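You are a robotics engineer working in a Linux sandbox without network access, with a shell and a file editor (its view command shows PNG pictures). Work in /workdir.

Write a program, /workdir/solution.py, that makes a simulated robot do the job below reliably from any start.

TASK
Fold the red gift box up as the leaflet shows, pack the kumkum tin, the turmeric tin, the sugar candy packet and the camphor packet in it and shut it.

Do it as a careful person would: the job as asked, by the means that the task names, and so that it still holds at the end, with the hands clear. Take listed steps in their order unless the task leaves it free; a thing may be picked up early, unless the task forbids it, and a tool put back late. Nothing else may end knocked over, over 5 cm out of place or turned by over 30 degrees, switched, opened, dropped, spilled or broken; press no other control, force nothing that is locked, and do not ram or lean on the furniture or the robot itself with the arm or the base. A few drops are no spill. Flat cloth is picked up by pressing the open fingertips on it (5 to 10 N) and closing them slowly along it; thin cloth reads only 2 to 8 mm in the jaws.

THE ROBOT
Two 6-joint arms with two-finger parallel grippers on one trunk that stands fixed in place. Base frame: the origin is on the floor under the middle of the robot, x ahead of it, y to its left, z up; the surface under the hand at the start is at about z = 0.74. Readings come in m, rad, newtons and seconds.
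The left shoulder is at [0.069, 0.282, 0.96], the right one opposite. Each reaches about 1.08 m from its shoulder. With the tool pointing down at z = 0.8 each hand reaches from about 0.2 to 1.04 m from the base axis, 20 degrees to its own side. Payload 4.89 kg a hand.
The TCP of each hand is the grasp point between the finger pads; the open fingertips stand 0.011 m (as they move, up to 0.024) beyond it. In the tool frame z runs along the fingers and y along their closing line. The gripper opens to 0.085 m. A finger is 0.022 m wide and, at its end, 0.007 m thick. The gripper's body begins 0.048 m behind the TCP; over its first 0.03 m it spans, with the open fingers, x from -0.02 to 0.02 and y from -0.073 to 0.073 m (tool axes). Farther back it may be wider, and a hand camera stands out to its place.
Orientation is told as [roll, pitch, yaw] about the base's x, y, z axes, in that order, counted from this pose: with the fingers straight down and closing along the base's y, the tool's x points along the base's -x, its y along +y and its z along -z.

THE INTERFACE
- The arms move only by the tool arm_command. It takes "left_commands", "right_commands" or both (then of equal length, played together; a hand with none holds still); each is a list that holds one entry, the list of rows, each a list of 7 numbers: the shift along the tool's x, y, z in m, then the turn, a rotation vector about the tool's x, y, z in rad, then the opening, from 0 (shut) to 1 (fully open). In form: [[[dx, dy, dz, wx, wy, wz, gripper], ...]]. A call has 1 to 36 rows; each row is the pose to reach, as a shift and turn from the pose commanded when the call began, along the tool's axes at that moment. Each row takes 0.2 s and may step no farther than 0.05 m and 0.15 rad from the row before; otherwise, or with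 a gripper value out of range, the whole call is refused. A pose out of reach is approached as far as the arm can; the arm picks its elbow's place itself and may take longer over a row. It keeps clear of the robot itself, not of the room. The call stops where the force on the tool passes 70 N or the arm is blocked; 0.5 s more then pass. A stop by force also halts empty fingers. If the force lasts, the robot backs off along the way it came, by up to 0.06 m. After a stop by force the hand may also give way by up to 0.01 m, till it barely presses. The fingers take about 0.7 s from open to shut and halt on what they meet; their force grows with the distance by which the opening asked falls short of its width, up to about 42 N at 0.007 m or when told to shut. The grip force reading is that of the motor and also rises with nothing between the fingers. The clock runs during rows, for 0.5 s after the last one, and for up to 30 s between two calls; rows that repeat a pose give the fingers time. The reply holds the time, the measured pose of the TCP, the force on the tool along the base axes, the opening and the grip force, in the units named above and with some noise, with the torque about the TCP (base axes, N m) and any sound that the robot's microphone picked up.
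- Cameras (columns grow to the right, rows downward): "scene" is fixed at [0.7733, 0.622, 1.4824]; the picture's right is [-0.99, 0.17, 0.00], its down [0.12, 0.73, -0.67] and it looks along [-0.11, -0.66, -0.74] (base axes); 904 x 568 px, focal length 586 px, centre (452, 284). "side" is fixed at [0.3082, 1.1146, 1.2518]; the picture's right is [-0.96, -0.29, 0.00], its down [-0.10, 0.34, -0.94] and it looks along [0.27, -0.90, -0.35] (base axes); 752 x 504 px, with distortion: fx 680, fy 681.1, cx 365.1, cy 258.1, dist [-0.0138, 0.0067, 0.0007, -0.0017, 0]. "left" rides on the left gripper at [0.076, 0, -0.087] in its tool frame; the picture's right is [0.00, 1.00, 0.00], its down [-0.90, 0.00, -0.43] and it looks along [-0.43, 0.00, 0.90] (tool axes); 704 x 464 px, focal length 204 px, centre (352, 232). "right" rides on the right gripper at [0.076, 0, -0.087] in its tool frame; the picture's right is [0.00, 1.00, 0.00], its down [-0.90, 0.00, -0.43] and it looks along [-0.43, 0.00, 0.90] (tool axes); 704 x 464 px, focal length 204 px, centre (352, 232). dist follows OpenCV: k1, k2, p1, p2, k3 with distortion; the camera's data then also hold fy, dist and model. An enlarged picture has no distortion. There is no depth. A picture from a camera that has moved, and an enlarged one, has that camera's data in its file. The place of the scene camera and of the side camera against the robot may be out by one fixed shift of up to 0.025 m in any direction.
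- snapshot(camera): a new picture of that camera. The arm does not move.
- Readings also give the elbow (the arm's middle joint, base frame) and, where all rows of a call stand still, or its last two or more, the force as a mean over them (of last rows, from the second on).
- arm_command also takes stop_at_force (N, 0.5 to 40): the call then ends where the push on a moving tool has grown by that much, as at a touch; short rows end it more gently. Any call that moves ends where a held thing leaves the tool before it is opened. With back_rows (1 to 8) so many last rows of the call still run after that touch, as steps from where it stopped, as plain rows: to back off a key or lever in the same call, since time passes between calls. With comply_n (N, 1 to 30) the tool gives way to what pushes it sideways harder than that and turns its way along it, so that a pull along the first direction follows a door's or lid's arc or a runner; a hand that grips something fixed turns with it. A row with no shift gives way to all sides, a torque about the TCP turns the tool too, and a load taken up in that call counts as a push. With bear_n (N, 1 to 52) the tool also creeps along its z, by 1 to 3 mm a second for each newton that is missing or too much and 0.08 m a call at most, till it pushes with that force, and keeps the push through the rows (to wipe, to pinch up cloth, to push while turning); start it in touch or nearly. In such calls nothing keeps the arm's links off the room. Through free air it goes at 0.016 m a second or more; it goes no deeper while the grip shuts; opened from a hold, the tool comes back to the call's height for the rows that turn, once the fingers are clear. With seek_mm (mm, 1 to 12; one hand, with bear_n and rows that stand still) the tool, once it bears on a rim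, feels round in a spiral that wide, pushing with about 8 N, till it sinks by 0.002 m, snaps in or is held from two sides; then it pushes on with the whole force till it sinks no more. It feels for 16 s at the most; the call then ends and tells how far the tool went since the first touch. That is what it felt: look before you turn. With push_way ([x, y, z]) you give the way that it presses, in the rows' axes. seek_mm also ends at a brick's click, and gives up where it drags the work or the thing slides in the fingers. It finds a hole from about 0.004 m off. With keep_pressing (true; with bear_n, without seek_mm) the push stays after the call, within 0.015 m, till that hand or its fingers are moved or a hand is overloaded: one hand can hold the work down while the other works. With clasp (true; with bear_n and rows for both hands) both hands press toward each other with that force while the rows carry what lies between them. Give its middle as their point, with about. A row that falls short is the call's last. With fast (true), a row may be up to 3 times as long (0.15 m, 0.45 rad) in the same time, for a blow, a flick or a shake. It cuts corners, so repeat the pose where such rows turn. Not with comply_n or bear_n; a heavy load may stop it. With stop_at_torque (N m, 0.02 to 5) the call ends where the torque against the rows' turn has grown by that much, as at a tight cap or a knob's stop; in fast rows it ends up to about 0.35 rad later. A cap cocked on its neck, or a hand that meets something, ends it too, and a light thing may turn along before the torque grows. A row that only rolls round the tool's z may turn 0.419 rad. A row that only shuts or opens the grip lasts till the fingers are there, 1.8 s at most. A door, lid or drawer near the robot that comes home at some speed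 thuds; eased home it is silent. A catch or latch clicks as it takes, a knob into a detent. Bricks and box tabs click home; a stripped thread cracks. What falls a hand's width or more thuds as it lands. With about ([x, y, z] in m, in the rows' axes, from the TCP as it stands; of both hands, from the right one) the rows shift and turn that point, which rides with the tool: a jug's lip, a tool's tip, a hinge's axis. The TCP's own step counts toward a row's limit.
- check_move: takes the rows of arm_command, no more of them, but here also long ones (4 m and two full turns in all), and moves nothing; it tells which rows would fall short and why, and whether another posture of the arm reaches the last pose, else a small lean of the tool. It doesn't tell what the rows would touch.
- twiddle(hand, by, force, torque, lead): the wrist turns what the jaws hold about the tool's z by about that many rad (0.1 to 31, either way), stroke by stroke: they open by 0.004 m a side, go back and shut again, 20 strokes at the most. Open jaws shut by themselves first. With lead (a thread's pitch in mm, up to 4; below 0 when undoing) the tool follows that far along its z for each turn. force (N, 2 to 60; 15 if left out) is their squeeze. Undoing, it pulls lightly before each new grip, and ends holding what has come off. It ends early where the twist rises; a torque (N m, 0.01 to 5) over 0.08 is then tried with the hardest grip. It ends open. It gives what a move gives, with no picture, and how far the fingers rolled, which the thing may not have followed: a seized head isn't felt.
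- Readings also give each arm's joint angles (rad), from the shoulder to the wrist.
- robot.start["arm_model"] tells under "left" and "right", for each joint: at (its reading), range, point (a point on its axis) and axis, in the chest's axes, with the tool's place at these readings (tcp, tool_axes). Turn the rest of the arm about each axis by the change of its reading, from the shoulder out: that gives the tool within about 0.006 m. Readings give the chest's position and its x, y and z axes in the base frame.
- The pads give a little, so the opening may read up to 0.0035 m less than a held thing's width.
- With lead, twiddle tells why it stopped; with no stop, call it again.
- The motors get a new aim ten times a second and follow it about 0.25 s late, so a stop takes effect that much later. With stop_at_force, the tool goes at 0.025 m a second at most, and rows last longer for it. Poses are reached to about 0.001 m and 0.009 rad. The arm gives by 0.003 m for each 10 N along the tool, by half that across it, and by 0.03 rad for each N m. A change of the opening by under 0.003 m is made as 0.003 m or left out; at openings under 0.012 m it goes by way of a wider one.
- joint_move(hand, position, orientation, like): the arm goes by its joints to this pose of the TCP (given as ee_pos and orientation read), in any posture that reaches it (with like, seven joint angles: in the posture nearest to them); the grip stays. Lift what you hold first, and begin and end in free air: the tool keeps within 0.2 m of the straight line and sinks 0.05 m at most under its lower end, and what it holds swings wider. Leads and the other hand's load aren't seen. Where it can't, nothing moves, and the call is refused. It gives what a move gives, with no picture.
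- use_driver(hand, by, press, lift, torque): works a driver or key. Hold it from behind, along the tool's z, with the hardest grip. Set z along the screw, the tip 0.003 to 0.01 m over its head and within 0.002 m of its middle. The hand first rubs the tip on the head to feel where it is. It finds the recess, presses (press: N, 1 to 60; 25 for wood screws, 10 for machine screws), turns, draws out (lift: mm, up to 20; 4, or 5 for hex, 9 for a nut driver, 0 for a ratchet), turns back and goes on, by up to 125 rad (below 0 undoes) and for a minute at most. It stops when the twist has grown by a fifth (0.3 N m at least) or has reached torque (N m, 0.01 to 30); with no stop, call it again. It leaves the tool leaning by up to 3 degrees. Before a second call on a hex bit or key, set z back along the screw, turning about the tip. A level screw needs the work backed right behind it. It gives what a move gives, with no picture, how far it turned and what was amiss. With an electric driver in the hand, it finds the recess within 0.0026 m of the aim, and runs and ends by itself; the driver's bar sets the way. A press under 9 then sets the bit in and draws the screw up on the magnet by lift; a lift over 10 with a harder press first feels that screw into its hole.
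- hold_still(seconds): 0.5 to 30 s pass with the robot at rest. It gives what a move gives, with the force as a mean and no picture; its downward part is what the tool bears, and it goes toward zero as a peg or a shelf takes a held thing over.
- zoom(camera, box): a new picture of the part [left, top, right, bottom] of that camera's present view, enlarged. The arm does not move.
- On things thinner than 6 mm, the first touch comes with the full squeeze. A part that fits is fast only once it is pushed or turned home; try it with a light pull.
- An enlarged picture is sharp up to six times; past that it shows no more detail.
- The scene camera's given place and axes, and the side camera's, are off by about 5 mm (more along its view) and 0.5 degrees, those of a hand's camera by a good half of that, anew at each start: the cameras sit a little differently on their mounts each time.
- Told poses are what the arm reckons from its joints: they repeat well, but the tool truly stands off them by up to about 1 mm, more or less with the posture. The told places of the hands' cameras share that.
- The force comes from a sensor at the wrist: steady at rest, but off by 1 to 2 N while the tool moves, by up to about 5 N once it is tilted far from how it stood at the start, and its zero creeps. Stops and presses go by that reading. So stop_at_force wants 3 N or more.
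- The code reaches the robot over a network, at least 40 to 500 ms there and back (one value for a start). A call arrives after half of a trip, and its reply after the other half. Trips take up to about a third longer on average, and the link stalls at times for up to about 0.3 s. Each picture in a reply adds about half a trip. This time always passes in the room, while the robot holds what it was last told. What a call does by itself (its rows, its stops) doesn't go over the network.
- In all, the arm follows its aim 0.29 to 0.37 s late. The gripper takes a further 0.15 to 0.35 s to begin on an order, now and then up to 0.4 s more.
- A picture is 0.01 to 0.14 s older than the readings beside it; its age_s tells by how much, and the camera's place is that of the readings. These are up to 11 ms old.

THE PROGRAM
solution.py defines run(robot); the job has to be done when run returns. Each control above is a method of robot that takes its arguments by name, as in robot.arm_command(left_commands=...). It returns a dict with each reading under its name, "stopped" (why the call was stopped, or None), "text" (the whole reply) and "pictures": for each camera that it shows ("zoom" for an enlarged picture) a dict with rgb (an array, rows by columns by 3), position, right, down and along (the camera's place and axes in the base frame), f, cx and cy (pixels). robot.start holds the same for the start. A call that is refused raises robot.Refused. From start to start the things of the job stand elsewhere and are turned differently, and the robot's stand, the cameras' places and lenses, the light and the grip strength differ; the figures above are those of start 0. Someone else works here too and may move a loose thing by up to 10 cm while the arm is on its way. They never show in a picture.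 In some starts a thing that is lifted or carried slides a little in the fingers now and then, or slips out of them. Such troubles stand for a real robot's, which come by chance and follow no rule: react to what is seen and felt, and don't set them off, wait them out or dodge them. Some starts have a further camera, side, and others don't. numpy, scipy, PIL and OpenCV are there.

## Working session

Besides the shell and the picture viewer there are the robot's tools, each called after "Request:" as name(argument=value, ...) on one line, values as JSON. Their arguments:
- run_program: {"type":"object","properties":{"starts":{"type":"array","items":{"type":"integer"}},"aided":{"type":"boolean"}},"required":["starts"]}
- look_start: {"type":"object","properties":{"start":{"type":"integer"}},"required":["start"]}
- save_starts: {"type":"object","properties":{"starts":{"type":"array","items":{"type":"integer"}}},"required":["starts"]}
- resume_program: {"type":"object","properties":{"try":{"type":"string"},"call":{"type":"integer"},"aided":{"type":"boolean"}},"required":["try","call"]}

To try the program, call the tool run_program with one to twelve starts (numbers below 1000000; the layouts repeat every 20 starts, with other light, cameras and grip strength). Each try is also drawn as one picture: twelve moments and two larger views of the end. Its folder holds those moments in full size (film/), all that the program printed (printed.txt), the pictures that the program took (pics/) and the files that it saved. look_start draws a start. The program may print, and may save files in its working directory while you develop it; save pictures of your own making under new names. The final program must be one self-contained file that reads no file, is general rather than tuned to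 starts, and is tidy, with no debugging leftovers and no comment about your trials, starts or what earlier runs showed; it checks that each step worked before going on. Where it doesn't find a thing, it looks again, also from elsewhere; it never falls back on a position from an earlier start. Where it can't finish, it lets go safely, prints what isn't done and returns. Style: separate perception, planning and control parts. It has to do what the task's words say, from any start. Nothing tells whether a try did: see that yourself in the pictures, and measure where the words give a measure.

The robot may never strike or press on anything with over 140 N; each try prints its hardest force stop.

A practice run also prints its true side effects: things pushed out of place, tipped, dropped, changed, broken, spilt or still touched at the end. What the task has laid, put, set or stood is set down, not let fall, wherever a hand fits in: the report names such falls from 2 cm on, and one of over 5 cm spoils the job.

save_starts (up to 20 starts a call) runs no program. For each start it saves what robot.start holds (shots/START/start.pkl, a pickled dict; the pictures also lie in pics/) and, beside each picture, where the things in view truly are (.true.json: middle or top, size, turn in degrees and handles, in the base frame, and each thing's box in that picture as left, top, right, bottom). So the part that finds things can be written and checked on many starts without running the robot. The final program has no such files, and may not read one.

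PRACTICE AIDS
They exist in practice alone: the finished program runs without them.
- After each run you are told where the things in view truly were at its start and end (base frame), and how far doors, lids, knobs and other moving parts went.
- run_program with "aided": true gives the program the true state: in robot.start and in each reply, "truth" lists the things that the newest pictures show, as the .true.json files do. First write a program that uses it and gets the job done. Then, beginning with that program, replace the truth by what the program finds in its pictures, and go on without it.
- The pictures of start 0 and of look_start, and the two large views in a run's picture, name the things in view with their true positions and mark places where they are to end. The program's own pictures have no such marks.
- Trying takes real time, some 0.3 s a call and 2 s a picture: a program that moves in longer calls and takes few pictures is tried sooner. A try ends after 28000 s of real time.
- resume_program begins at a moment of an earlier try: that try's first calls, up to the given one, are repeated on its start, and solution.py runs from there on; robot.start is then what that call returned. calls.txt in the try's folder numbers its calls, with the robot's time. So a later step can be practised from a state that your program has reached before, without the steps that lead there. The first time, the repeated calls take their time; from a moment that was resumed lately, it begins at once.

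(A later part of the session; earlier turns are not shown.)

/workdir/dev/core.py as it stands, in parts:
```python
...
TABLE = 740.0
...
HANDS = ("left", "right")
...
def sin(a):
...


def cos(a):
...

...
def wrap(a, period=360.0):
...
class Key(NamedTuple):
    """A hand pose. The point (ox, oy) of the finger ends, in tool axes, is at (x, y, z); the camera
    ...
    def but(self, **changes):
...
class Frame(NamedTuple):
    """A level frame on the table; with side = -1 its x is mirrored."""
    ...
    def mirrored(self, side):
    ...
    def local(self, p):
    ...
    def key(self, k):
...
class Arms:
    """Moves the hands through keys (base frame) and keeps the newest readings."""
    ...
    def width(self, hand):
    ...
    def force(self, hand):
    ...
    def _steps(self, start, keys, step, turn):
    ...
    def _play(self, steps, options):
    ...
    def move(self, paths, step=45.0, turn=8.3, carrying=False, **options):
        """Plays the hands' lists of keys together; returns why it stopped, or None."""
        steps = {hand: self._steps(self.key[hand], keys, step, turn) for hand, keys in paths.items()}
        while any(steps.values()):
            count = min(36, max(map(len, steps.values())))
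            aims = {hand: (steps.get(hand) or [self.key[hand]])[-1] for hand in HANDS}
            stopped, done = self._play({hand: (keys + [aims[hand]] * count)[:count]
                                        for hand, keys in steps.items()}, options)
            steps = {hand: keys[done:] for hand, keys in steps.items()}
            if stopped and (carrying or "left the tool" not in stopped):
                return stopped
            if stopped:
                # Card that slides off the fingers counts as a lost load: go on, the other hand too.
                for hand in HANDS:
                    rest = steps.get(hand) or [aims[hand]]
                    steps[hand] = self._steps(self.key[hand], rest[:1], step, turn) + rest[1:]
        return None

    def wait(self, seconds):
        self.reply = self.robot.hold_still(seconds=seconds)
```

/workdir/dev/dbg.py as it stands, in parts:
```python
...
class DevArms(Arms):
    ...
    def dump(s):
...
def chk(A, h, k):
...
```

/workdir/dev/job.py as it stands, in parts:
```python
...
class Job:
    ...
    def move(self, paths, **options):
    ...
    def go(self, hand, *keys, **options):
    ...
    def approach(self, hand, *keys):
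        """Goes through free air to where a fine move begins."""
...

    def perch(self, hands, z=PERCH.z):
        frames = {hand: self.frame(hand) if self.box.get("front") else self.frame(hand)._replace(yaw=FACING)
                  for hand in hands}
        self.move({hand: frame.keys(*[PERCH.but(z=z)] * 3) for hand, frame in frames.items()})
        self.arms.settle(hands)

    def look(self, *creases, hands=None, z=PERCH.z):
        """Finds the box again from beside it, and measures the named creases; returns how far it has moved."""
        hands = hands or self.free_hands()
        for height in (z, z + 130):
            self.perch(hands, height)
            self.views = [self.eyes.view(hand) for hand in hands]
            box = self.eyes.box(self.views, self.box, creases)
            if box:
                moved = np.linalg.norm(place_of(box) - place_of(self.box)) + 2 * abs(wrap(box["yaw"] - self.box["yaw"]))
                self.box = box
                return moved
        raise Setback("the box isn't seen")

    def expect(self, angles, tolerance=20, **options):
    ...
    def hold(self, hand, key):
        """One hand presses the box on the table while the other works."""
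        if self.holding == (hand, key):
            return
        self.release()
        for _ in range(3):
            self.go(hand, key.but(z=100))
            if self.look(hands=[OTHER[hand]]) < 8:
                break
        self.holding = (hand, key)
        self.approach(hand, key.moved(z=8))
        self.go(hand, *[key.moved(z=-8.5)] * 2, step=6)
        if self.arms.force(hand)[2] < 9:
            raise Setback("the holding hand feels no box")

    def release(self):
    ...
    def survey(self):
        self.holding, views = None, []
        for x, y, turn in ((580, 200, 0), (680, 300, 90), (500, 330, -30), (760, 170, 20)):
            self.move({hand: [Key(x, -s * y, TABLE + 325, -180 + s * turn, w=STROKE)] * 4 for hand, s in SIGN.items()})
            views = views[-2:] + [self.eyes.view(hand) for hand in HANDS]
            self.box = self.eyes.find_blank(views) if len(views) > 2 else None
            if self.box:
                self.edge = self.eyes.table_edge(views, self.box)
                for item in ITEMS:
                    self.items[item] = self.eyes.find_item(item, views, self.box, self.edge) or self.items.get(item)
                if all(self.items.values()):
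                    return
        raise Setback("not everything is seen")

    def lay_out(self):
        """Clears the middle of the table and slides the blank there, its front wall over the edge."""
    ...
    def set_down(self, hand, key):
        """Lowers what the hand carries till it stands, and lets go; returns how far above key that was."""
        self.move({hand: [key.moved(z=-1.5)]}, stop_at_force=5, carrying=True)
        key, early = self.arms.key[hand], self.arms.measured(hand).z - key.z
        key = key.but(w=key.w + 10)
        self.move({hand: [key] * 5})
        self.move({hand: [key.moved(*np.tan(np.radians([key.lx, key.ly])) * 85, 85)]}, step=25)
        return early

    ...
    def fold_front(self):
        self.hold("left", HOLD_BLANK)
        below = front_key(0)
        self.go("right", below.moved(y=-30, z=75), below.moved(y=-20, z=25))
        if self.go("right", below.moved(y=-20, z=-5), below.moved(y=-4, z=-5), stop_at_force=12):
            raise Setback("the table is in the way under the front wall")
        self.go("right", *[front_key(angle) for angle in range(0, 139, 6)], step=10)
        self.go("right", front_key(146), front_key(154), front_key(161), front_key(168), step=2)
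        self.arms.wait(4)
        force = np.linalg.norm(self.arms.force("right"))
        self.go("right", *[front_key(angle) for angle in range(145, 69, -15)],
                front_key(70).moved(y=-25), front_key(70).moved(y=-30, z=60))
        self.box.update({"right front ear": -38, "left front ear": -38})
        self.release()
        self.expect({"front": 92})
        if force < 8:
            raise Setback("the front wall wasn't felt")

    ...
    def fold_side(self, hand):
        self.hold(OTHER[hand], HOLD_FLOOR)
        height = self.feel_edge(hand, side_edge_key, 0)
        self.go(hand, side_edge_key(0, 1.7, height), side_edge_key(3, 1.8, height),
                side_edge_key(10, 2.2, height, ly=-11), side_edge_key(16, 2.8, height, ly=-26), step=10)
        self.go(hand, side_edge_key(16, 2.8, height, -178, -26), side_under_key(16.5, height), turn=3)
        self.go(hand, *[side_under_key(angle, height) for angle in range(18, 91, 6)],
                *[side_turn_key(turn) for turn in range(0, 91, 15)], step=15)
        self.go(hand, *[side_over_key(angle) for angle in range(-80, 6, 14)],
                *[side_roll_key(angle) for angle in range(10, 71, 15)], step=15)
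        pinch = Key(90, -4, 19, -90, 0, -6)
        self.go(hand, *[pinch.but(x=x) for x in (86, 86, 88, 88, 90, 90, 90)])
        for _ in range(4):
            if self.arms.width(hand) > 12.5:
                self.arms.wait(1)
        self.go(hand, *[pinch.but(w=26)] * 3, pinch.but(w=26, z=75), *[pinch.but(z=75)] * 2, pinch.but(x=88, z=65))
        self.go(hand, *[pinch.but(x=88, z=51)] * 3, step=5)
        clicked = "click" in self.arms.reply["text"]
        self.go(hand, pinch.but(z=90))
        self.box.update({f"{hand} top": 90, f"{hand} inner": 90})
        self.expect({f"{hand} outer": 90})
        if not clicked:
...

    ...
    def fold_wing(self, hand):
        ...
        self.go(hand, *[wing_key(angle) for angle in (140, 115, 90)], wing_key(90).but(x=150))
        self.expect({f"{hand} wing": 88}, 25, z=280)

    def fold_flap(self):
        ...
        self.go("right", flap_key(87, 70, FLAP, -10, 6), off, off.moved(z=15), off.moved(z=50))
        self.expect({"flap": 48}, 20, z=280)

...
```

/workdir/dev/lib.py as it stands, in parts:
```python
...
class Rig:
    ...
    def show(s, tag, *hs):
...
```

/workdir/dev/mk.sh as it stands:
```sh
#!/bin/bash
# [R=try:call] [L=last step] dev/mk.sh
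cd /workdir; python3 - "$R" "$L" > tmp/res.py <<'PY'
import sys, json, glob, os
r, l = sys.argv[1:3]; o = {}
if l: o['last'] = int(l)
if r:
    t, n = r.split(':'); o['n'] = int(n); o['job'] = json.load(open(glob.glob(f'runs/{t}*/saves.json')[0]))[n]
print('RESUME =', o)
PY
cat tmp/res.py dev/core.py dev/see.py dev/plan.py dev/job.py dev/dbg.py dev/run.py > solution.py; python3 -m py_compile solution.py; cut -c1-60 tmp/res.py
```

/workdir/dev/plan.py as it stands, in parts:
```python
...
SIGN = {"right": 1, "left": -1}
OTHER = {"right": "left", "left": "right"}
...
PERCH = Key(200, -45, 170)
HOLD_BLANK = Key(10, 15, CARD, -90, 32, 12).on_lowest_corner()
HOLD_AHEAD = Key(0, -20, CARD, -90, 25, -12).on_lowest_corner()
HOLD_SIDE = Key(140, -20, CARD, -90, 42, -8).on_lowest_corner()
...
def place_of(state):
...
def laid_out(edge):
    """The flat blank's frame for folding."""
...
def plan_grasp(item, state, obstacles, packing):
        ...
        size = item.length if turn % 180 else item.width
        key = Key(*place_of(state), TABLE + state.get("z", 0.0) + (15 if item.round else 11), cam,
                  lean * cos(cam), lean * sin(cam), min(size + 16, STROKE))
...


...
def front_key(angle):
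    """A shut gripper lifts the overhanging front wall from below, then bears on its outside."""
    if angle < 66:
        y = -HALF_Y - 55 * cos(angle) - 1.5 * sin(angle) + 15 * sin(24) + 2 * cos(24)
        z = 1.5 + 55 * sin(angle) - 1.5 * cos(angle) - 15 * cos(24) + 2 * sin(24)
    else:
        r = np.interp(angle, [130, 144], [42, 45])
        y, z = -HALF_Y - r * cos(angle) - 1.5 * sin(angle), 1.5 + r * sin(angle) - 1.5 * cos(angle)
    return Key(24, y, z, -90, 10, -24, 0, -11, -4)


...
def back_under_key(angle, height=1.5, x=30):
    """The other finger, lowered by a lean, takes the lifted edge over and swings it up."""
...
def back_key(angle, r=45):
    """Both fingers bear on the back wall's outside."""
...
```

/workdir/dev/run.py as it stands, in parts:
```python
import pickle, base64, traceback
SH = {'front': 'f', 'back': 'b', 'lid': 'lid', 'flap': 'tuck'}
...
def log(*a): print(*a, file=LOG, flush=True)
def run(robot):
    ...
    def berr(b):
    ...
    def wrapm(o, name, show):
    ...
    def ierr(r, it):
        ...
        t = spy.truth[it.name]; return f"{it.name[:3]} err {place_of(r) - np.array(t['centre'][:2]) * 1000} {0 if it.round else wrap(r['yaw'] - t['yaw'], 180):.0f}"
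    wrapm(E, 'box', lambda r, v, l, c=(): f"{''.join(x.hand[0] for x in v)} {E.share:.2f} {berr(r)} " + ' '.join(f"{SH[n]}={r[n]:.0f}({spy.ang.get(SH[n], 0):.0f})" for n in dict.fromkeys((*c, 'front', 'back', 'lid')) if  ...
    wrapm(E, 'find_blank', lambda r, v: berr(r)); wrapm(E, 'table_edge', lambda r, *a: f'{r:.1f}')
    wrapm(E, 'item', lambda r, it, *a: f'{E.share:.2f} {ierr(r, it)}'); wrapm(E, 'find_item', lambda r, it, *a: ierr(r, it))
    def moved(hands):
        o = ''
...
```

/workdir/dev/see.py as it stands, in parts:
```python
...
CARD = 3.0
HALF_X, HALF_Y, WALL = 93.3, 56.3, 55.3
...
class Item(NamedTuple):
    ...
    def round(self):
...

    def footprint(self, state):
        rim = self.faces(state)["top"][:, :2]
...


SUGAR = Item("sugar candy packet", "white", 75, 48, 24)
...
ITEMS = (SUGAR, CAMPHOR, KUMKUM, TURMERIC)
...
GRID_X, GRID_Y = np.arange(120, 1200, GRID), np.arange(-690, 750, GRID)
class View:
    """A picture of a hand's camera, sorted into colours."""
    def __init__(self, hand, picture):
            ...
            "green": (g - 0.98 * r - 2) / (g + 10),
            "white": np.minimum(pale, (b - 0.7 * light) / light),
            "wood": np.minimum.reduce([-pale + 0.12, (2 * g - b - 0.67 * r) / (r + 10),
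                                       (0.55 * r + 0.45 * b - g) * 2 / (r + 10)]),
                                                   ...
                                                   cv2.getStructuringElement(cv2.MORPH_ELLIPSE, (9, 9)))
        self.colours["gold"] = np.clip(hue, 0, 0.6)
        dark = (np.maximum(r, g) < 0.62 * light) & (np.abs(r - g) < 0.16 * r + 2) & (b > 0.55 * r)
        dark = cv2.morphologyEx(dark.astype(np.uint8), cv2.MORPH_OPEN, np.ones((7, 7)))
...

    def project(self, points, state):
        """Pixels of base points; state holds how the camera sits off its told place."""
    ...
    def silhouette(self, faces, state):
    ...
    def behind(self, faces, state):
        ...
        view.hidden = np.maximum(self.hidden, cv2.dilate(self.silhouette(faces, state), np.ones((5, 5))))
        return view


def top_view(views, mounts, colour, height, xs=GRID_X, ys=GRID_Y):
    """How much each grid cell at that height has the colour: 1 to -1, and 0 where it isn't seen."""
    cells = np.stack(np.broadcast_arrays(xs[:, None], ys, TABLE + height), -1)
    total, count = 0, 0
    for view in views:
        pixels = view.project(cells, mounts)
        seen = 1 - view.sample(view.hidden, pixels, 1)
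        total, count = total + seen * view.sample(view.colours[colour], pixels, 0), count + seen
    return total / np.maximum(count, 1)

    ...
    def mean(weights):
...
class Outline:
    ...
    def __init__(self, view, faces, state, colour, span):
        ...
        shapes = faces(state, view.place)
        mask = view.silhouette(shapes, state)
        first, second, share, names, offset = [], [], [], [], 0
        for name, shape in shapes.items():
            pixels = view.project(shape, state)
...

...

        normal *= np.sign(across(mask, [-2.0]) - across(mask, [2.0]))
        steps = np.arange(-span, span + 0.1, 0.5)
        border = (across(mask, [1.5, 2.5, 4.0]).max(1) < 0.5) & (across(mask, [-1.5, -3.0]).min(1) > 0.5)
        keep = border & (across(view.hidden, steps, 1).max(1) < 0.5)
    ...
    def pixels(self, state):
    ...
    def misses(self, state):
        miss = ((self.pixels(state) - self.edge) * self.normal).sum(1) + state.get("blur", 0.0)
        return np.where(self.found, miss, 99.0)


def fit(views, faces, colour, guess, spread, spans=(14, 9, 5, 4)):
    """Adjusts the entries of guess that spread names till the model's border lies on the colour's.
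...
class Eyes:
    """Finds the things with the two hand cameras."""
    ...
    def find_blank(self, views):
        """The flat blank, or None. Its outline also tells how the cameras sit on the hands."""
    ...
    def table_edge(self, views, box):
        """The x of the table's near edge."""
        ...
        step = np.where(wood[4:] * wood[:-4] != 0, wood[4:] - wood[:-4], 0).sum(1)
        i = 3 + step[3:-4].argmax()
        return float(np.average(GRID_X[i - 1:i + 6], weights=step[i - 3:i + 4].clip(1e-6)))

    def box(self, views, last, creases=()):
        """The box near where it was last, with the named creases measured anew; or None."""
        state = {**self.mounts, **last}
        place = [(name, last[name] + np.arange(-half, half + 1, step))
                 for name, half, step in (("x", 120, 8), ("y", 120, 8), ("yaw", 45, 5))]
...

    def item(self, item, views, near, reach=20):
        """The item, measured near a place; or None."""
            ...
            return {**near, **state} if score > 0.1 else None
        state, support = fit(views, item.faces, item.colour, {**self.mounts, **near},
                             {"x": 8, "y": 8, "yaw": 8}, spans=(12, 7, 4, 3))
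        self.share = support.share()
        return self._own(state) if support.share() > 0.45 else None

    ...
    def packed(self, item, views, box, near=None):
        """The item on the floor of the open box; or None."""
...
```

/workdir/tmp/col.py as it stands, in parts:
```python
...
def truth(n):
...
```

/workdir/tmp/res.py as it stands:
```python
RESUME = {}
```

View /workdir/tmp/a.png

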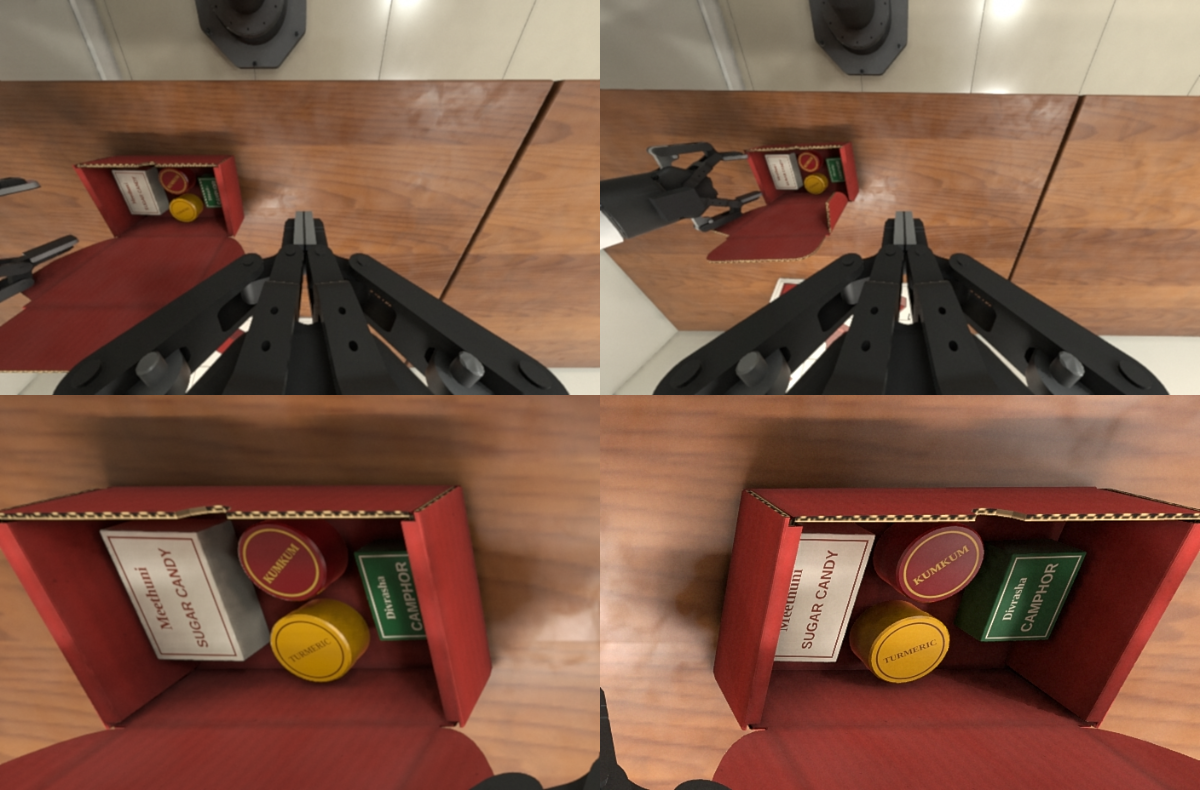

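```bash
cd /workdir && cat runs/045_start7/pics/354_zoom.json | head -c 600; echo; python3 - <<'E'
def sub(old, new, path='dev/job.py'):
    s=open(path).read(); assert s.count(old)==1, (s.count(old), old); open(path,'w').write(s.replace(old,new))
# ---- core: go on after harmless stops
s=open('dev/core.py').read()
a=s.index('        while any(steps.values()):'); b=s.index('    def wait(')
s=s[:a]+'''        second_tries = 4
        while any(steps.values()):
            count = min(36, max(map(len, steps.values())))
            aims = {hand: (steps.get(hand) or [self.key[hand]])[-1] for hand in HANDS}
            stopped, done = self._play({hand: (keys + [aims[hand]] * count)[:count]
                                        for hand, keys in steps.items()}, options)
            steps = {hand: keys[done:] for hand, keys in steps.items()}
            if stopped:
                if not second_tries or not self._harmless(stopped, paths, carrying):
                    return stopped
                second_tries -= 1
                for hand in HANDS:
                    rest = steps.get(hand) or [aims[hand]]
                    steps[hand] = self._steps(self.key[hand], rest[:1], step / 2, turn) + rest[1:]
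        return None

    def _harmless(self, stopped, moving, carrying):
        """Card sliding off the fingers reads as a lost load, a lagging arm as a blocked one, and the hand
        that holds the box down may feel a jolt. After those the move can go on."""
        if "left the tool" in stopped:
            return not carrying
        if "blocked" in stopped:
            return all(np.linalg.norm(self.force(hand)) < 10 for hand in moving)
        return "limit" in stopped and not any(f"({hand} hand)" in stopped for hand in moving)

'''+s[b:]
open('dev/core.py','w').write(s)
# ---- see
sub('''            "white": np.minimum(pale, (b - 0.7 * light) / light),
''','''            "white": np.minimum(pale, (b - 0.7 * light) / light),
''','dev/see.py')
sub('''        self.colours["gold"] = np.clip(hue, 0, 0.6)
''','''        self.colours.update(gold=np.clip(hue, 0, 0.6), blue=b)
''','dev/see.py')
sub('''        return view


def top_view''','''        return view

    def whitened(self, faces, state):
        """This view with white taken to be as bright as the faces are."""
        view, blue = copy.copy(self), self.colours["blue"]
        bright = blue[self.silhouette(faces, state) > 0]
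        if len(bright):
            view.colours = {"white": np.clip(5 * (blue / np.float32(np.percentile(bright, 60) + 1) - 0.72), -1, 1)}
        return view


def top_view''','dev/see.py')
sub('''    def footprint(self, state):''','''    def top(self, state, eye=None):
        return {"top": self.faces(state)["top"]}

    def footprint(self, state):''','dev/see.py')
sub('''        state, support = fit(views, item.faces, item.colour, {**self.mounts, **near},
                             {"x": 8, "y": 8, "yaw": 8}, spans=(12, 7, 4, 3))
''','''        guess, faces = {**self.mounts, **near}, item.faces
        if item.colour == "white":
            # White card in the shade looks like anything else, so only the top is used.
            views, faces = [view.whitened(item.top(near), guess) for view in views], item.top
        state, support = fit(views, faces, item.colour, guess, {"x": 8, "y": 8, "yaw": 8}, spans=(20, 12, 7, 4, 3))
''','dev/see.py')
sub('''        i = 3 + step[3:-4].argmax()
        return float(np.average(GRID_X[i - 1:i + 6], weights=step[i - 3:i + 4].clip(1e-6)))
''','''        i = 3 + step[3:-4].argmax()
        self.share = step[i]
        return float(np.average(GRID_X[i - 1:i + 6], weights=step[i - 3:i + 4].clip(1e-6))) if step[i] > 100 else None
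''','dev/see.py')
sub('''(580, 200, 0), (680, 300, 90), (500, 330, -30), (760, 170, 20)''','''(520, 200, 0), (680, 300, 90), (460, 330, -30), (760, 170, 20)''')
sub('''            if self.box:
                self.edge = self.eyes.table_edge(views, self.box)
                for item''','''            self.edge = self.edge or self.box and self.eyes.table_edge(views, self.box)
            if self.box and self.edge:
                for item''')
sub('''            box = self.eyes.box(self.views, self.box, creases)
''','''            box = self.eyes.box(self.views, self.box, creases, self.packed())
''')
sub('''    def perch(self''','''    def packed(self):
        return {item: state for item, state in self.items.items() if state.get("z")}

    def perch(self''')
sub('''    def box(self, views, last, creases=()):
        """The box near where it was last, with the named creases measured anew; or None."""
        state = {**self.mounts, **last}
''','''    def box(self, views, last, creases=(), contents=()):
        """The box near where it was last, with the named creases measured anew; or None."""
        state = {**self.mounts, **last}
''','dev/see.py')
# ---- pinch with upward strokes
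sub('''        pinch = Key(90, -4, 19, -90, 0, -6)
        self.go(hand, *[pinch.but(x=x) for x in (86, 86, 88, 88, 90, 90, 90)])
        for _ in range(4):
            if self.arms.width(hand) > 12.5:
                self.arms.wait(1)
''','''        pinch = Key(90, -4, 19, -90, 0, -6)
        self.go(hand, *[pinch.but(x=x, z=14) for x in (84, 85, 86, 86)])
        for _ in range(6):
            self.go(hand, pinch.but(x=88, z=14), pinch.but(x=89, z=24), step=2)
            if self.arms.width(hand) < 12.5:
                break
''')
sub('''self.go(hand, *[pinch.but(w=26)] * 3,''','''self.go(hand, *[pinch.but(w=26, z=24)] * 3,''')
sub('''(15 if item.round else 11)''','''(17 if item.round else 11)''','dev/plan.py')
sub('''        key = key.but(w=key.w + 10)
''','''        key = key.but(w=self.arms.width(hand) + 3.6)
''')
sub('''        self.expect({f"{hand} wing": 88}, 25, z=280)''','''        self.release()
        self.expect({f"{hand} wing": 88}, 25, z=280)''')
sub('''        self.expect({"flap": 48}, 20, z=280)''','''        self.release()
        self.expect({"flap": 48}, 20, z=280)''')
# ---- dev runner: recorder and substitution of the truth
s=open('dev/run.py').read()
a=s.index("    wrapm(E, 'box'"); b=s.index("    def moved(hands)")
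s=s[:a]+'''    records = []; depth = [0]; init = View.__init__
    def init2(v, hand, pic): init(v, hand, pic); v.tag = (hand, float(pic['f']), float(pic['cx']), [float(c) for c in pic['position']], int(pic['rgb'][::16, ::16].sum()))
    View.__init__ = init2
    def tbox(r):
        t = spy.box(); return {**r, 'x': t.x, 'y': t.y, 'yaw': t.yaw}
    def titem(it):
        t = spy.truth[it.name]; return {'x': t['centre'][0] * 1000, 'y': t['centre'][1] * 1000, 'yaw': t['yaw'], **({'z': CARD} if math.dist(t['centre'][:2], np.array(spy.box()[:2]) / 1000) < .1 else {})}
    def eye(name, show, fix=None):
        f = getattr(E, name)
        def g(*a):
            if depth[0]: return f(*a)
            rec = dict(m=name, n=spy.n, mounts=dict(E.mounts), truth=copy.deepcopy(spy.truth), ang=dict(spy.ang),
                       a=[('item', x.name) if isinstance(x, Item) else ('views', [v.tag for v in x]) if isinstance(x, list) and x and isinstance(x[0], View) else ('packed', {k.name: dict(v) for k, v in x.items()}) if isinstance(x, dict) and any(isinstance(k, Item) for k in x) else ('raw', copy.deepcopy(x)) for x in a])
            records.append(rec); pickle.dump(records, open('records.pkl', 'wb'))
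            depth[0] = 1; E.share = 0; t0 = time.process_time()
            try: r = f(*a)
            finally: depth[0] = 0
            log(f'  [{spy.n}] {name} {E.share:.2f}', show(r, *a), f'({time.process_time() - t0:.1f}s)')
            r2 = fix(r, *a) if fix and aided and RESUME.get('cheat') else None
            if r2: log('  CHEAT'); print('CHEAT', spy.n, name); return r2
            return r
        setattr(E, name, g)
    def fixbox(r, v, l, c=(), *_):
        t = spy.box()
        if not r or math.dist(place_of(r), t[:2]) > 4.5 or any(abs(r[n] - spy.ang.get(SH[n], 0)) > 14 for n in c):
            return {**tbox(l), **{n: spy.ang.get(SH[n], 0) for n in (*c, *[n for n in ('front', 'back', 'lid') if n in l])}}
    def fixitem(r, it, *a):
        t = titem(it)
        if (not r or math.dist(place_of(r), place_of(t)) > 5) and (t.get('z') or math.dist(place_of(a[-1]), place_of(t)) < 15): return t
    eye('box', lambda r, v, l, c=(), *_: f"{''.join(x.hand[0] for x in v)} {berr(r)} " + ' '.join(f"{SH[n]}={r[n]:.0f}({spy.ang.get(SH[n], 0):.0f})" for n in dict.fromkeys((*c, 'front', 'back', 'lid')) if r and n in r), fixbox)
    eye('find_blank', lambda r, v: berr(r)); eye('table_edge', lambda r, *a: f'{r and round(r, 1)}')
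    eye('item', lambda r, it, *a: ierr(r, it), lambda r, it, v, near, *a: fixitem(r, it, near)); eye('find_item', lambda r, it, *a: ierr(r, it)); eye('packed', lambda r, it, *a: ierr(r, it), lambda r, it, v, b, *a: fixitem(r, it, b))
'''+s[b:]
s=s.replace('import pickle, base64, traceback','import pickle, base64, traceback, time')
open('dev/run.py','w').write(s)
s=open('dev/mk.sh').read()
s=s.replace('python3 - "$R" "$L"','python3 - "$R" "$L" "$C"').replace("r, l = sys.argv[1:3]; o = {}","r, l, c = sys.argv[1:4]; o = {'cheat': 1} if c else {}")
open('dev/mk.sh','w').write(s)
E
cat > tmp/replay.py <<'E'
"""replay recorded Eyes calls: python3 tmp/replay.py 'runs/046*' method[,method] [-v]"""
import sys,time,glob,pickle,json,os
for f in ('core','see','plan'): exec(open(f'/workdir/dev/{f}.py').read())
np.set_printoptions(precision=1,suppress=True,linewidth=200)
SH = {'front': 'f', 'back': 'b', 'lid': 'lid', 'flap': 'tuck'}
for _s in ('left', 'right'):
    for _k, _v in {'front ear': 'fe', 'back ear': 'be', 'outer': 'o', 'top': 't', 'inner': 'i', 'wing': 'w'}.items(): SH[f'{_s} {_k}'] = _s[0] + _v
IT={i.name:i for i in ITEMS}; _idx={}
def picture(d,tag):
    if d not in _idx: _idx[d]=[(f,json.load(open(f))) for f in sorted(glob.glob(d+'/pics/*.json')) if 'true' not in f]
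    c=[(f,j) for f,j in _idx[d] if abs(j['f']-tag[1])<.5 and np.abs(np.array(j['position'])-tag[3]).max()<3e-4]
    for f,j in c:
        rgb=cv2.imread(f[:-4]+'png')[...,::-1]
        if int(rgb[::16,::16].sum())==tag[4]: return {**j,'rgb':np.ascontiguousarray(rgb),'file':f}
    raise KeyError(tag)
def args(d,r):
    out=[]
    for k,x in r['a']:
        if k=='views':
            V=[]
            for t in x: p=picture(d,t); v=View(t[0],p); v.rgb=p['rgb']; v.file=p['file']; V.append(v)
            out.append(V)
        else: out.append(IT[x] if k=='item' else {IT[n]:s for n,s in x.items()} if k=='packed' else x)
    return out
def overlay(v,faces,st,k=1.5):
    im=cv2.resize(v.rgb[...,::-1],None,fx=k,fy=k,interpolation=cv2.INTER_CUBIC)
    for f in faces(st,v.place).values(): cv2.polylines(im,[np.int32((v.project(f,st)*k+(k-1)/2)*16)],True,(255,255,0),1,cv2.LINE_AA,4)
    return im
def records(pat,methods):
    for d in sorted(glob.glob(pat)):
        if os.path.exists(d+'/records.pkl'):
            for r in pickle.load(open(d+'/records.pkl','rb')):
                if r['m'] in methods: yield d,r
def tstate(t): return {'x':t['centre'][0]*1000,'y':t['centre'][1]*1000,'yaw':t['yaw']}
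def judge(d,r):
    a=args(d,r); E=Eyes(None); E.mounts=r['mounts']; E.share=0; t0=time.time(); o=getattr(E,r['m'])(*a); dt=time.time()-t0
    tag=f"{d[5:]}[{r['n']}] {r['m']} {E.share:.2f}"
    if r['m']=='table_edge': return 0,f'{tag} {o}'
    name=a[0].name if isinstance(a[0],Item) else 'red gift box'
    if not o: return 99,f'{tag} {name[:3]} None'
    if name not in r['truth']: return 0,f'{tag} {name[:3]} {o}'
    t=tstate(r['truth'][name]); b=Frame(*tstate(r['truth']['red gift box']).values()); e=b.local(place_of(o))-b.local(place_of(t))
    dy=0 if name.endswith('tin') else wrap(o['yaw']-t['yaw'],180); bad=max(np.abs(e).max(),abs(dy)*(2 if name[0]=='r' else .5)); s=''
    if r['m']=='box':
        for n in (a[2] if len(a)>2 else ()): s+=f" {SH[n]}={o[n]:.0f}({r['ang'].get(SH[n],0):.0f})"; bad=max(bad,abs(o[n]-r['ang'].get(SH[n],0))/4)
        s=' '+''.join(v.hand[0] for v in a[1-1])+s
    return bad,f'{tag} {name[:3]} {e} {dy:.1f}{s} {dt:.1f}s'
if __name__=='__main__':
    from multiprocessing import Pool
    lim=float(sys.argv[3]) if len(sys.argv)>3 else 2.5; cv2.setNumThreads(1)
    R=list(records(sys.argv[1],sys.argv[2].split(',')))
    if len(sys.argv)>4: R=[(d,r) for d,r in R if eval(sys.argv[4])]
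    with Pool(2) as p: res=p.starmap(judge,R)
    for bad,s in res:
        if bad>=lim: print(s)
    b=np.array([x[0] for x in res]); print(len(b),'cases; error quantiles',np.quantile(b,[.5,.9,.99]),'none',(b==99).sum())
E
cat > tmp/t9.py <<'E'
import sys; sys.path.insert(0,'/workdir/tmp')
from replay import *
def V(f,h): j=json.load(open(f+'.json')); j['rgb']=np.ascontiguousarray(cv2.imread(f+'.png')[...,::-1]); return View(h,j)
E=Eyes(None)
for dx in (0,4,-6):
    print(E.item(SUGAR,[V('runs/045_start9/pics/024_zoom','right')],{'x':461+dx,'y':-217+dx,'yaw':33+dx}),E.share)
b={'x':525,'y':-4,'yaw':-90,'front':89,'back':90,**{f'{s} {p}':90 for s in HANDS for p in ('front ear','back ear','outer','top','inner')}}
print(E.packed(SUGAR,[V('runs/045_start19/pics/254_zoom','left'),V('runs/045_start19/pics/255_zoom','right')],b),E.share)
b.update(x=531,y=0)
for it in ITEMS: print(E.packed(it,[V('runs/045_start7/pics/353_zoom','left'),V('runs/045_start7/pics/354_zoom','right')],b),E.share)
for n in (0,4,9,12,7,19):
    d=f'runs/045_start{n}/pics/'; W=[V(d+f,f.split('_')[1]) for f in ('002_left','003_right','006_left','007_right')]; E=Eyes(None); b=E.find_blank(W); print(n,E.table_edge(W,b),E.share)
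E
python3 tmp/t9.py
```

```text
{"position": [0.4108, -0.2004, 1.0192], "right": [-0.0008, 1.0, 0.0065], "down": [0.9018, -0.0021, 0.4322], "along": [0.4322, 0.0062, -0.9018], "f": 620.3, "cx": -68.0, "cy": 254.7, "age_s": 0.043}
{'x': 456.82438512022617, 'y': -217.32734917037595, 'yaw': 33.320219952067696} 0.71875
{'x': 456.8266397147355, 'y': -217.32646610075216, 'yaw': 33.325476293696354} 0.71875
{'x': 456.819585715451, 'y': -217.3291313791403, 'yaw': 33.3122205202214} 0.71875
None 0.34551495016611294
{'x': 524.1395588055825, 'y': -57.99033507603291, 'yaw': -1.395507279721555, 'z': 3.0} 0.7478260869565218
{'x': 525.0078573711369, 'y': 61.47578198339731, 'yaw': 1.312934264044167, 'z': 3.0} 0.5798969072164949
{'x': np.int64(505), 'y': np.int64(5), 'z': 3.0, 'yaw': 0.0} 0.18984806537628174
{'x': 555.7714916592055, 'y': 4.098514747683614, 'yaw': 3.011400260538202, 'z': 3.0} 0.5492957746478874
0 425.00305880444245 345.79926
4 328.3177968713611 219.01974
9 375.99822836080926 338.39566
12 525.799251835004 273.22922
7 375.4836209699558 255.12688
19 427.772506953038 210.99881
```

```bash
cd /workdir && cat > tmp/t9.py <<'E'
import sys; sys.path.insert(0,'/workdir/tmp')
from replay import *
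def V(f,h):
    j=json.load(open(f+'.json')); j['rgb']=np.ascontiguousarray(cv2.imread(f+'.png')[...,::-1]); v=View(h,j); v.rgb=j['rgb']; return v
d='runs/045_start4/pics/'; W=[V(d+f,f.split('_')[1]) for f in ('002_left','003_right','006_left','007_right')]; E=Eyes(None); b=E.find_blank(W)
t=np.hstack([top_view([w],E.mounts,'wood',0)[:150,::-1][:,60:400] for w in W]); t=cv2.cvtColor(np.uint8(127+127*t),cv2.COLOR_GRAY2BGR)
r1=np.hstack([cv2.resize(w.rgb[...,::-1],(680,448)) for w in W[2:]])
d='runs/045_start19/pics/'; W=[V(d+f,f.split('_')[1]) for f in ('002_left','003_right','006_left','007_right')]; E=Eyes(None); E.find_blank(W)
s={**E.mounts,'x':520,'y':-28,'yaw':0,'z':3}; ims=[]
for v in (V(d+'254_zoom','left'),V(d+'255_zoom','right')):
    w=v.whitened(SUGAR.top(s),s); im=np.uint8(127+127*w.colours['white']); im=np.dstack([im,im,im]); im[v.hidden>0,2]=255; v.rgb=im[...,::-1]; ims.append(cv2.resize(overlay(v,SUGAR.top,s),(680,448)))
cv2.imwrite('tmp/a.png',np.vstack([t,r1,np.hstack(ims)]))
b={'x':525,'y':-4,'yaw':-90,'front':89,'back':90,**{f'{s} {p}':90 for s in HANDS for p in ('front ear','back ear','outer','top','inner')}}
print(E.packed(SUGAR,[V(d+'254_zoom','left'),V(d+'255_zoom','right')],b),E.share,{k:round(v,1) for k,v in E.mounts.items()})
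E
python3 tmp/t9.py
```

```text
{'x': 521.4772139975357, 'y': -25.770109091845143, 'yaw': 0.2605847713888596, 'z': 3.0} 0.4633333333333333 {('left', 'right'): np.float64(2.0), ('left', 'down'): np.float64(1.5), ('left', 'along'): np.float64(-5.2), ('left', 'pitch'): np.float64(0.0), ('left', 'pan'): np.float64(-0.0), ('left', 'roll'): np.float64(-0.3), ('right', 'right'): np.float64(-1.7), ('right', 'down'): np.float64(0.7), ('right', 'along'): np.float64(0.8), ('right', 'pitch'): np.float64(-0.0), ('right', 'pan'): np.float64(-0.1), ('right', 'roll'): np.float64(-0.2)}
```

View /workdir/tmp/a.png

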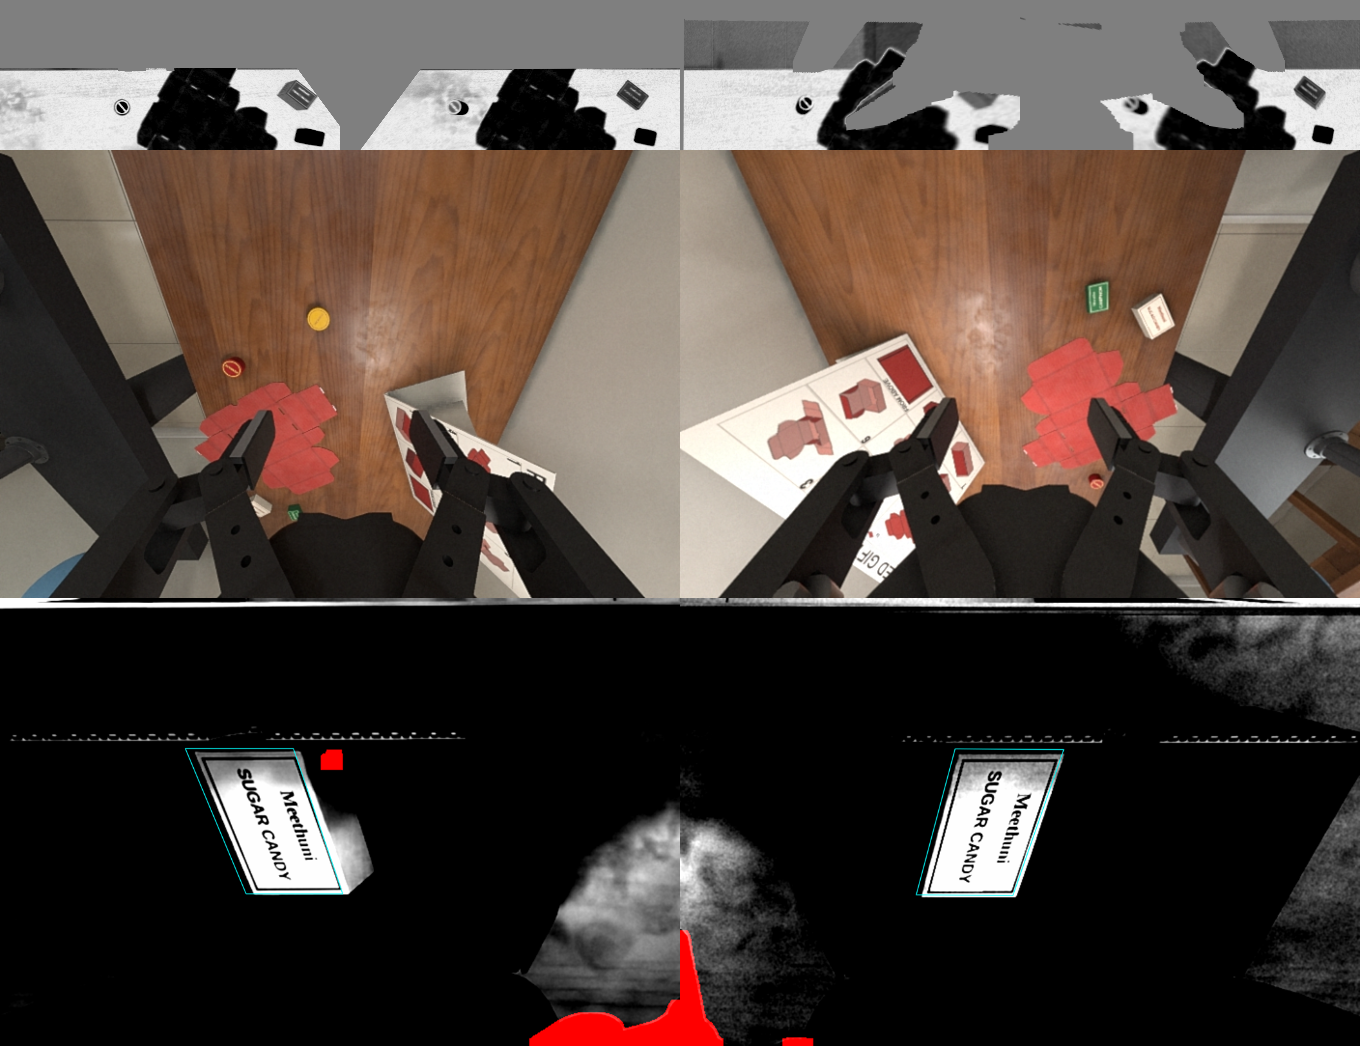

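```bash
cd /workdir && python3 - <<'E'
def sub(old, new, path='dev/job.py'):
    s=open(path).read(); assert s.count(old)==1, (s.count(old), old); open(path,'w').write(s.replace(old,new))
sub('''    if angle < 66:
        y = -HALF_Y - 55 * cos(angle) - 1.5 * sin(angle) + 15 * sin(24) + 2 * cos(24)
        z = 1.5 + 55 * sin(angle) - 1.5 * cos(angle) - 15 * cos(24) + 2 * sin(24)
''','''    lean = np.interp(angle, [0, 60], [17, 24])
    if angle < 66:
        y = -HALF_Y - 55 * cos(angle) - 1.5 * sin(angle) + 15 * sin(lean) + 2.5 * cos(lean)
        z = 1.5 + 55 * sin(angle) - 1.5 * cos(angle) - 15 * cos(lean) + 2.5 * sin(lean)
''','dev/plan.py')
sub('return Key(24, y, z, -90, 10, -24, 0, -11, -4)','return Key(24, y, z, -90, 10, -lean, 0, -11, -4)','dev/plan.py')
sub('''        self.go("right", below.moved(y=-30, z=75), below.moved(y=-20, z=25))
        if self.go("right", below.moved(y=-20, z=-5), below.moved(y=-4, z=-5), stop_at_force=12):''','''        self.approach("right", below.moved(y=-14, z=75), below.moved(y=-14, z=25))
        if self.go("right", below.moved(y=-14, z=-5), below.moved(y=-4, z=-5), stop_at_force=12):''')
sub('''front_key(70).moved(y=-25), front_key(70).moved(y=-30, z=60))''','''front_key(70).moved(y=-10), front_key(70).moved(y=-10, z=60))''')
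sub('''                if all(self.items.values()):
                    return
''','''                if all(self.items.values()):
                    self.perch(HANDS)
                    self.box = self.eyes.find_blank(views + [self.eyes.view(hand) for hand in HANDS]) or self.box
                    return
''')
# outline in mm-ish units
sub('''        mask = view.silhouette(shapes, state)
''','''        mask = view.silhouette(shapes, state)
        self.unit = max(1.0, 0.8 * view.f / np.linalg.norm(np.vstack(list(shapes.values())).mean(0) - view.place))
''','dev/see.py')
sub('''        steps = np.arange(-span, span + 0.1, 0.5)
''','''        steps = np.arange(-span * self.unit, span * self.unit + 0.1, 0.5)
''','dev/see.py')
sub('''        miss = ((self.pixels(state) - self.edge) * self.normal).sum(1) + state.get("blur", 0.0)''','''        miss = ((self.pixels(state) - self.edge) * self.normal).sum(1) / self.unit + state.get("blur", 0.0)''','dev/see.py')
sub('spans=(20, 12, 7, 4, 3)','spans=(9, 5, 4, 3)','dev/see.py')
sub('''        self.share = step[i]
''','','dev/see.py')
E
sed -i '/^d=.runs\/045_start4/,/^r1=/d; /^cv2.imwrite/d' tmp/t9.py; cat >> tmp/t9.py <<'E'
print(E.item(SUGAR,[V('runs/045_start9/pics/024_zoom','right')],{'x':461,'y':-217,'yaw':33}),E.share)
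d='runs/045_start7/pics/'; W=[V(d+f,f.split('_')[1]) for f in ('002_left','003_right','006_left','007_right')]; E=Eyes(None); E.find_blank(W); b.update(x=531,y=0)
for it in ITEMS: print(E.packed(it,[V('runs/045_start7/pics/353_zoom','left'),V('runs/045_start7/pics/354_zoom','right')],b),E.share)
E
python3 tmp/t9.py | cut -c1-130
cat > tmp/chk.py <<'E'
def run(robot):
    A = Arms(robot); A.move({h: [Key(480, -s * 300, TABLE + 200, -180)] * 2 for h, s in SIGN.items()})
    for edge in (325, 305):
        f = laid_out(edge); b = front_key(0); o = []
        for n, h, k in [('perch', 'right', PERCH), ('f-14', 'right', b.moved(y=-14, z=-5)), ('f-14hi', 'right', b.moved(y=-14, z=75)), ('f30', 'right', front_key(30)), ('f60', 'right', front_key(60)), ('f70', 'right', front_key(70).moved(y=-10)), ('f70hi', 'right', front_key(70).moved(y=-10, z=60)),
                        ('hb', 'left', HOLD_BLANK), ('ha', 'left', HOLD_AHEAD), ('hs', 'left', HOLD_SIDE), ('hs100', 'left', HOLD_SIDE.but(z=100)), ('b130', 'right', back_under_key(130)), ('bk', 'right', back_key(130, 120)), ('push', 'right', Key(0, -HALF_Y - 16.5, 12, -90, 0, -8, 80, -11))]:
            A.key[OTHER[h]]
            t = chk(A, h, f.mirrored(SIGN[h]).key(k)); o.append(n + ':' + (t if t == '.' else t[30:140]))
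        print(edge, o)
E
cat tmp/res.py dev/core.py dev/see.py dev/plan.py dev/job.py dev/dbg.py tmp/chk.py > solution.py
```

```text
{'x': 525.9829252926077, 'y': -25.70168776672521, 'yaw': 0.3737977415502528, 'z': 3.0} 0.47315436241610737 {('left', 'right'): np.
{'x': 458.4665041260008, 'y': -218.6348676380664, 'yaw': 33.414499585825396} 0.975
{'x': 528.9474887538522, 'y': -58.5781222534002, 'yaw': -1.1494546863758104, 'z': 3.0} 0.7763157894736842
{'x': 528.1554097693123, 'y': 61.48398241266645, 'yaw': 1.8194074227394608, 'z': 3.0} 0.578125
{'x': np.int64(508), 'y': np.int64(4), 'z': 3.0, 'yaw': 0.0} 0.18557672202587128
{'x': 559.5003355678278, 'y': 3.897628211012371, 'yaw': -1.682940005201113, 'z': 3.0} 0.518348623853211
```

Request:
run_program(starts=[4])

```text
start 4: the program ran to its end; ended at 13 s after 29 calls; force stops 0; side effects: none; picture: runs/046_start4/film.png
truly, at the start (base frame, m): red gift box middle [0.469, 0.005, 0.741], turned -150.0 degrees; kumkum tin middle [0.441, 0.202, 0.752], turned 140.0 degrees; red gift box inside top [0.471, 0.001, 0.743], turned -150.0 degrees; turmeric tin middle [0.637, 0.31, 0.752], turned -128.0 degrees; sugar candy packet middle [0.407, -0.306, 0.752], turned 128.0 degrees; camphor packet middle [0.528, -0.343, 0.751], turned -78.0 degrees; red gift box tuck flap middle [0.592, -0.207, 0.741], turned to -0.0 degrees (shut 90.0, open 0.0); red gift box lid middle [0.553, -0.139, 0.741], turned to -0.0 degrees (shut 90.0, open 0.0); red gift box right lid wing middle [0.465, -0.191, 0.741], turned to 0.0 degrees (shut 90.0, open 0.0); red gift box left lid wing middle [0.641, -0.089, 0.741], turned to 0.0 degrees (shut 90.0, open 0.0); red gift box back wall middle [0.511, -0.068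, 0.741], turned to -0.0 degrees (shut 90.0, open 0.0); red gift box left front ear middle [0.527, 0.134, 0.741], turned to -0.0 degrees (shut 90.0, open 0.0); red gift box right back ear middle [0.411, -0.124, 0.741], turned to 0.0 degrees (shut 90.0, open 0.0); red gift box left back ear middle [0.61, -0.009, 0.741], turned to 0.0 degrees (shut 90.0, open 0.0); red gift box left inner wall middle [0.627, 0.096, 0.741], turned to 0.0 degrees (shut 90.0, open 0.0); red gift box left wall top middle [0.601, 0.081, 0.741], turned to 0.0 degrees (shut 90.0, open 0.0)
truly, at the end (base frame, m): red gift box middle [0.469, 0.005, 0.741], turned -150.0 degrees; kumkum tin middle [0.441, 0.202, 0.752], turned 140.0 degrees; red gift box inside top [0.471, 0.001, 0.743], turned -150.0 degrees; turmeric tin middle [0.637, 0.31, 0.752], turned -128.0 degrees; sugar candy packet middle [0.407, -0.306, 0.752], turned 128.0 degrees; camphor packet middle [0.528, -0.343, 0.751], turned -78.0 degrees; red gift box right lid wing middle [0.465, -0.191, 0.741], turned to 0.0 degrees (shut 90.0, open 0.0); red gift box tuck flap middle [0.592, -0.207, 0.741], turned to -0.0 degrees (shut 90.0, open 0.0); red gift box left front ear middle [0.527, 0.134, 0.741], turned to -0.0 degrees (shut 90.0, open 0.0); red gift box lid middle [0.553, -0.139, 0.741], turned to -0.0 degrees (shut 90.0, open 0.0); red gift box right back ear middle [0.411, -0.124, 0.741], turned to 0.0 degrees (shut 90.0, open 0.0); red gift box front wall middle [0.427, 0.077, 0.741], turned to 0.0 degrees (shut 90.0, open 0.0); red gift box back wall middle [0.511, -0.068, 0.741], turned to -0.0 degrees (shut 90.0, open 0.0); red gift box left wall top middle [0.601, 0.081, 0.741], turned to 0.0 degrees (shut 90.0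, open 0.0); red gift box left inner wall middle [0.627, 0.096, 0.741], turned to 0.0 degrees (shut 90.0, open 0.0); red gift box left outer wall middle [0.574, 0.066, 0.741], turned to -0.0 degrees (shut 90.0, open 0.0)
truly, parts that move: red gift box tuck flap turns from 90 (shut) to 0 (open) degrees: -0 at the start, -0 to -0 on the way, -0 at the end; red gift box lid turns from 90 (shut) to 0 (open) degrees: -0 at the start, -0 to -0 on the way, -0 at the end; red gift box right lid wing turns from 90 (shut) to 0 (open) degrees: 0 at the start, 0 to 0 on the way, 0 at the end; red gift box left lid wing turns from 90 (shut) to 0 (open) degrees: 0 at the start, 0 to 0 on the way, 0 at the end; red gift box back wall turns from 90 (shut) to 0 (open) degrees: -0 at the start, -0 to -0 on the way, -0 at the end; red gift box left front ear turns from 90 (shut) to 0 (open) degrees: -0 at the start, -0 to -0 on the way, -0 at the end; red gift box right back ear turns from 90 (shut) to 0 (open) degrees: 0 at the start, 0 to 0 on the way, 0 at the end; red gift box left back ear turns from 90 (shut) to 0 (open) degrees: 0 at the start, 0 to 0 on the way, 0 at the end
325 ['perch:.', 'f-14:.', 'f-14hi:.', 'f30:.', 'f60:.', 'f70:.', 'f70hi:.', 'hb:.', 'ha:.', 'hs:.', 'hs100:.', 'b130:.', 'bk:.', 'push:.']
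305 ['perch:.', "f-14:ow 1 (row 1: the arm would meet the robot's body; short by 0.016 m and 0.017 rad; no clear posture reaches the", 'f-14hi:.', 'f30:.', 'f60:.', 'f70:.', 'f70hi:.', 'hb:.', 'ha:.', 'hs:.', 'hs100:.', 'b130:.', 'bk:.', 'push:.']
```

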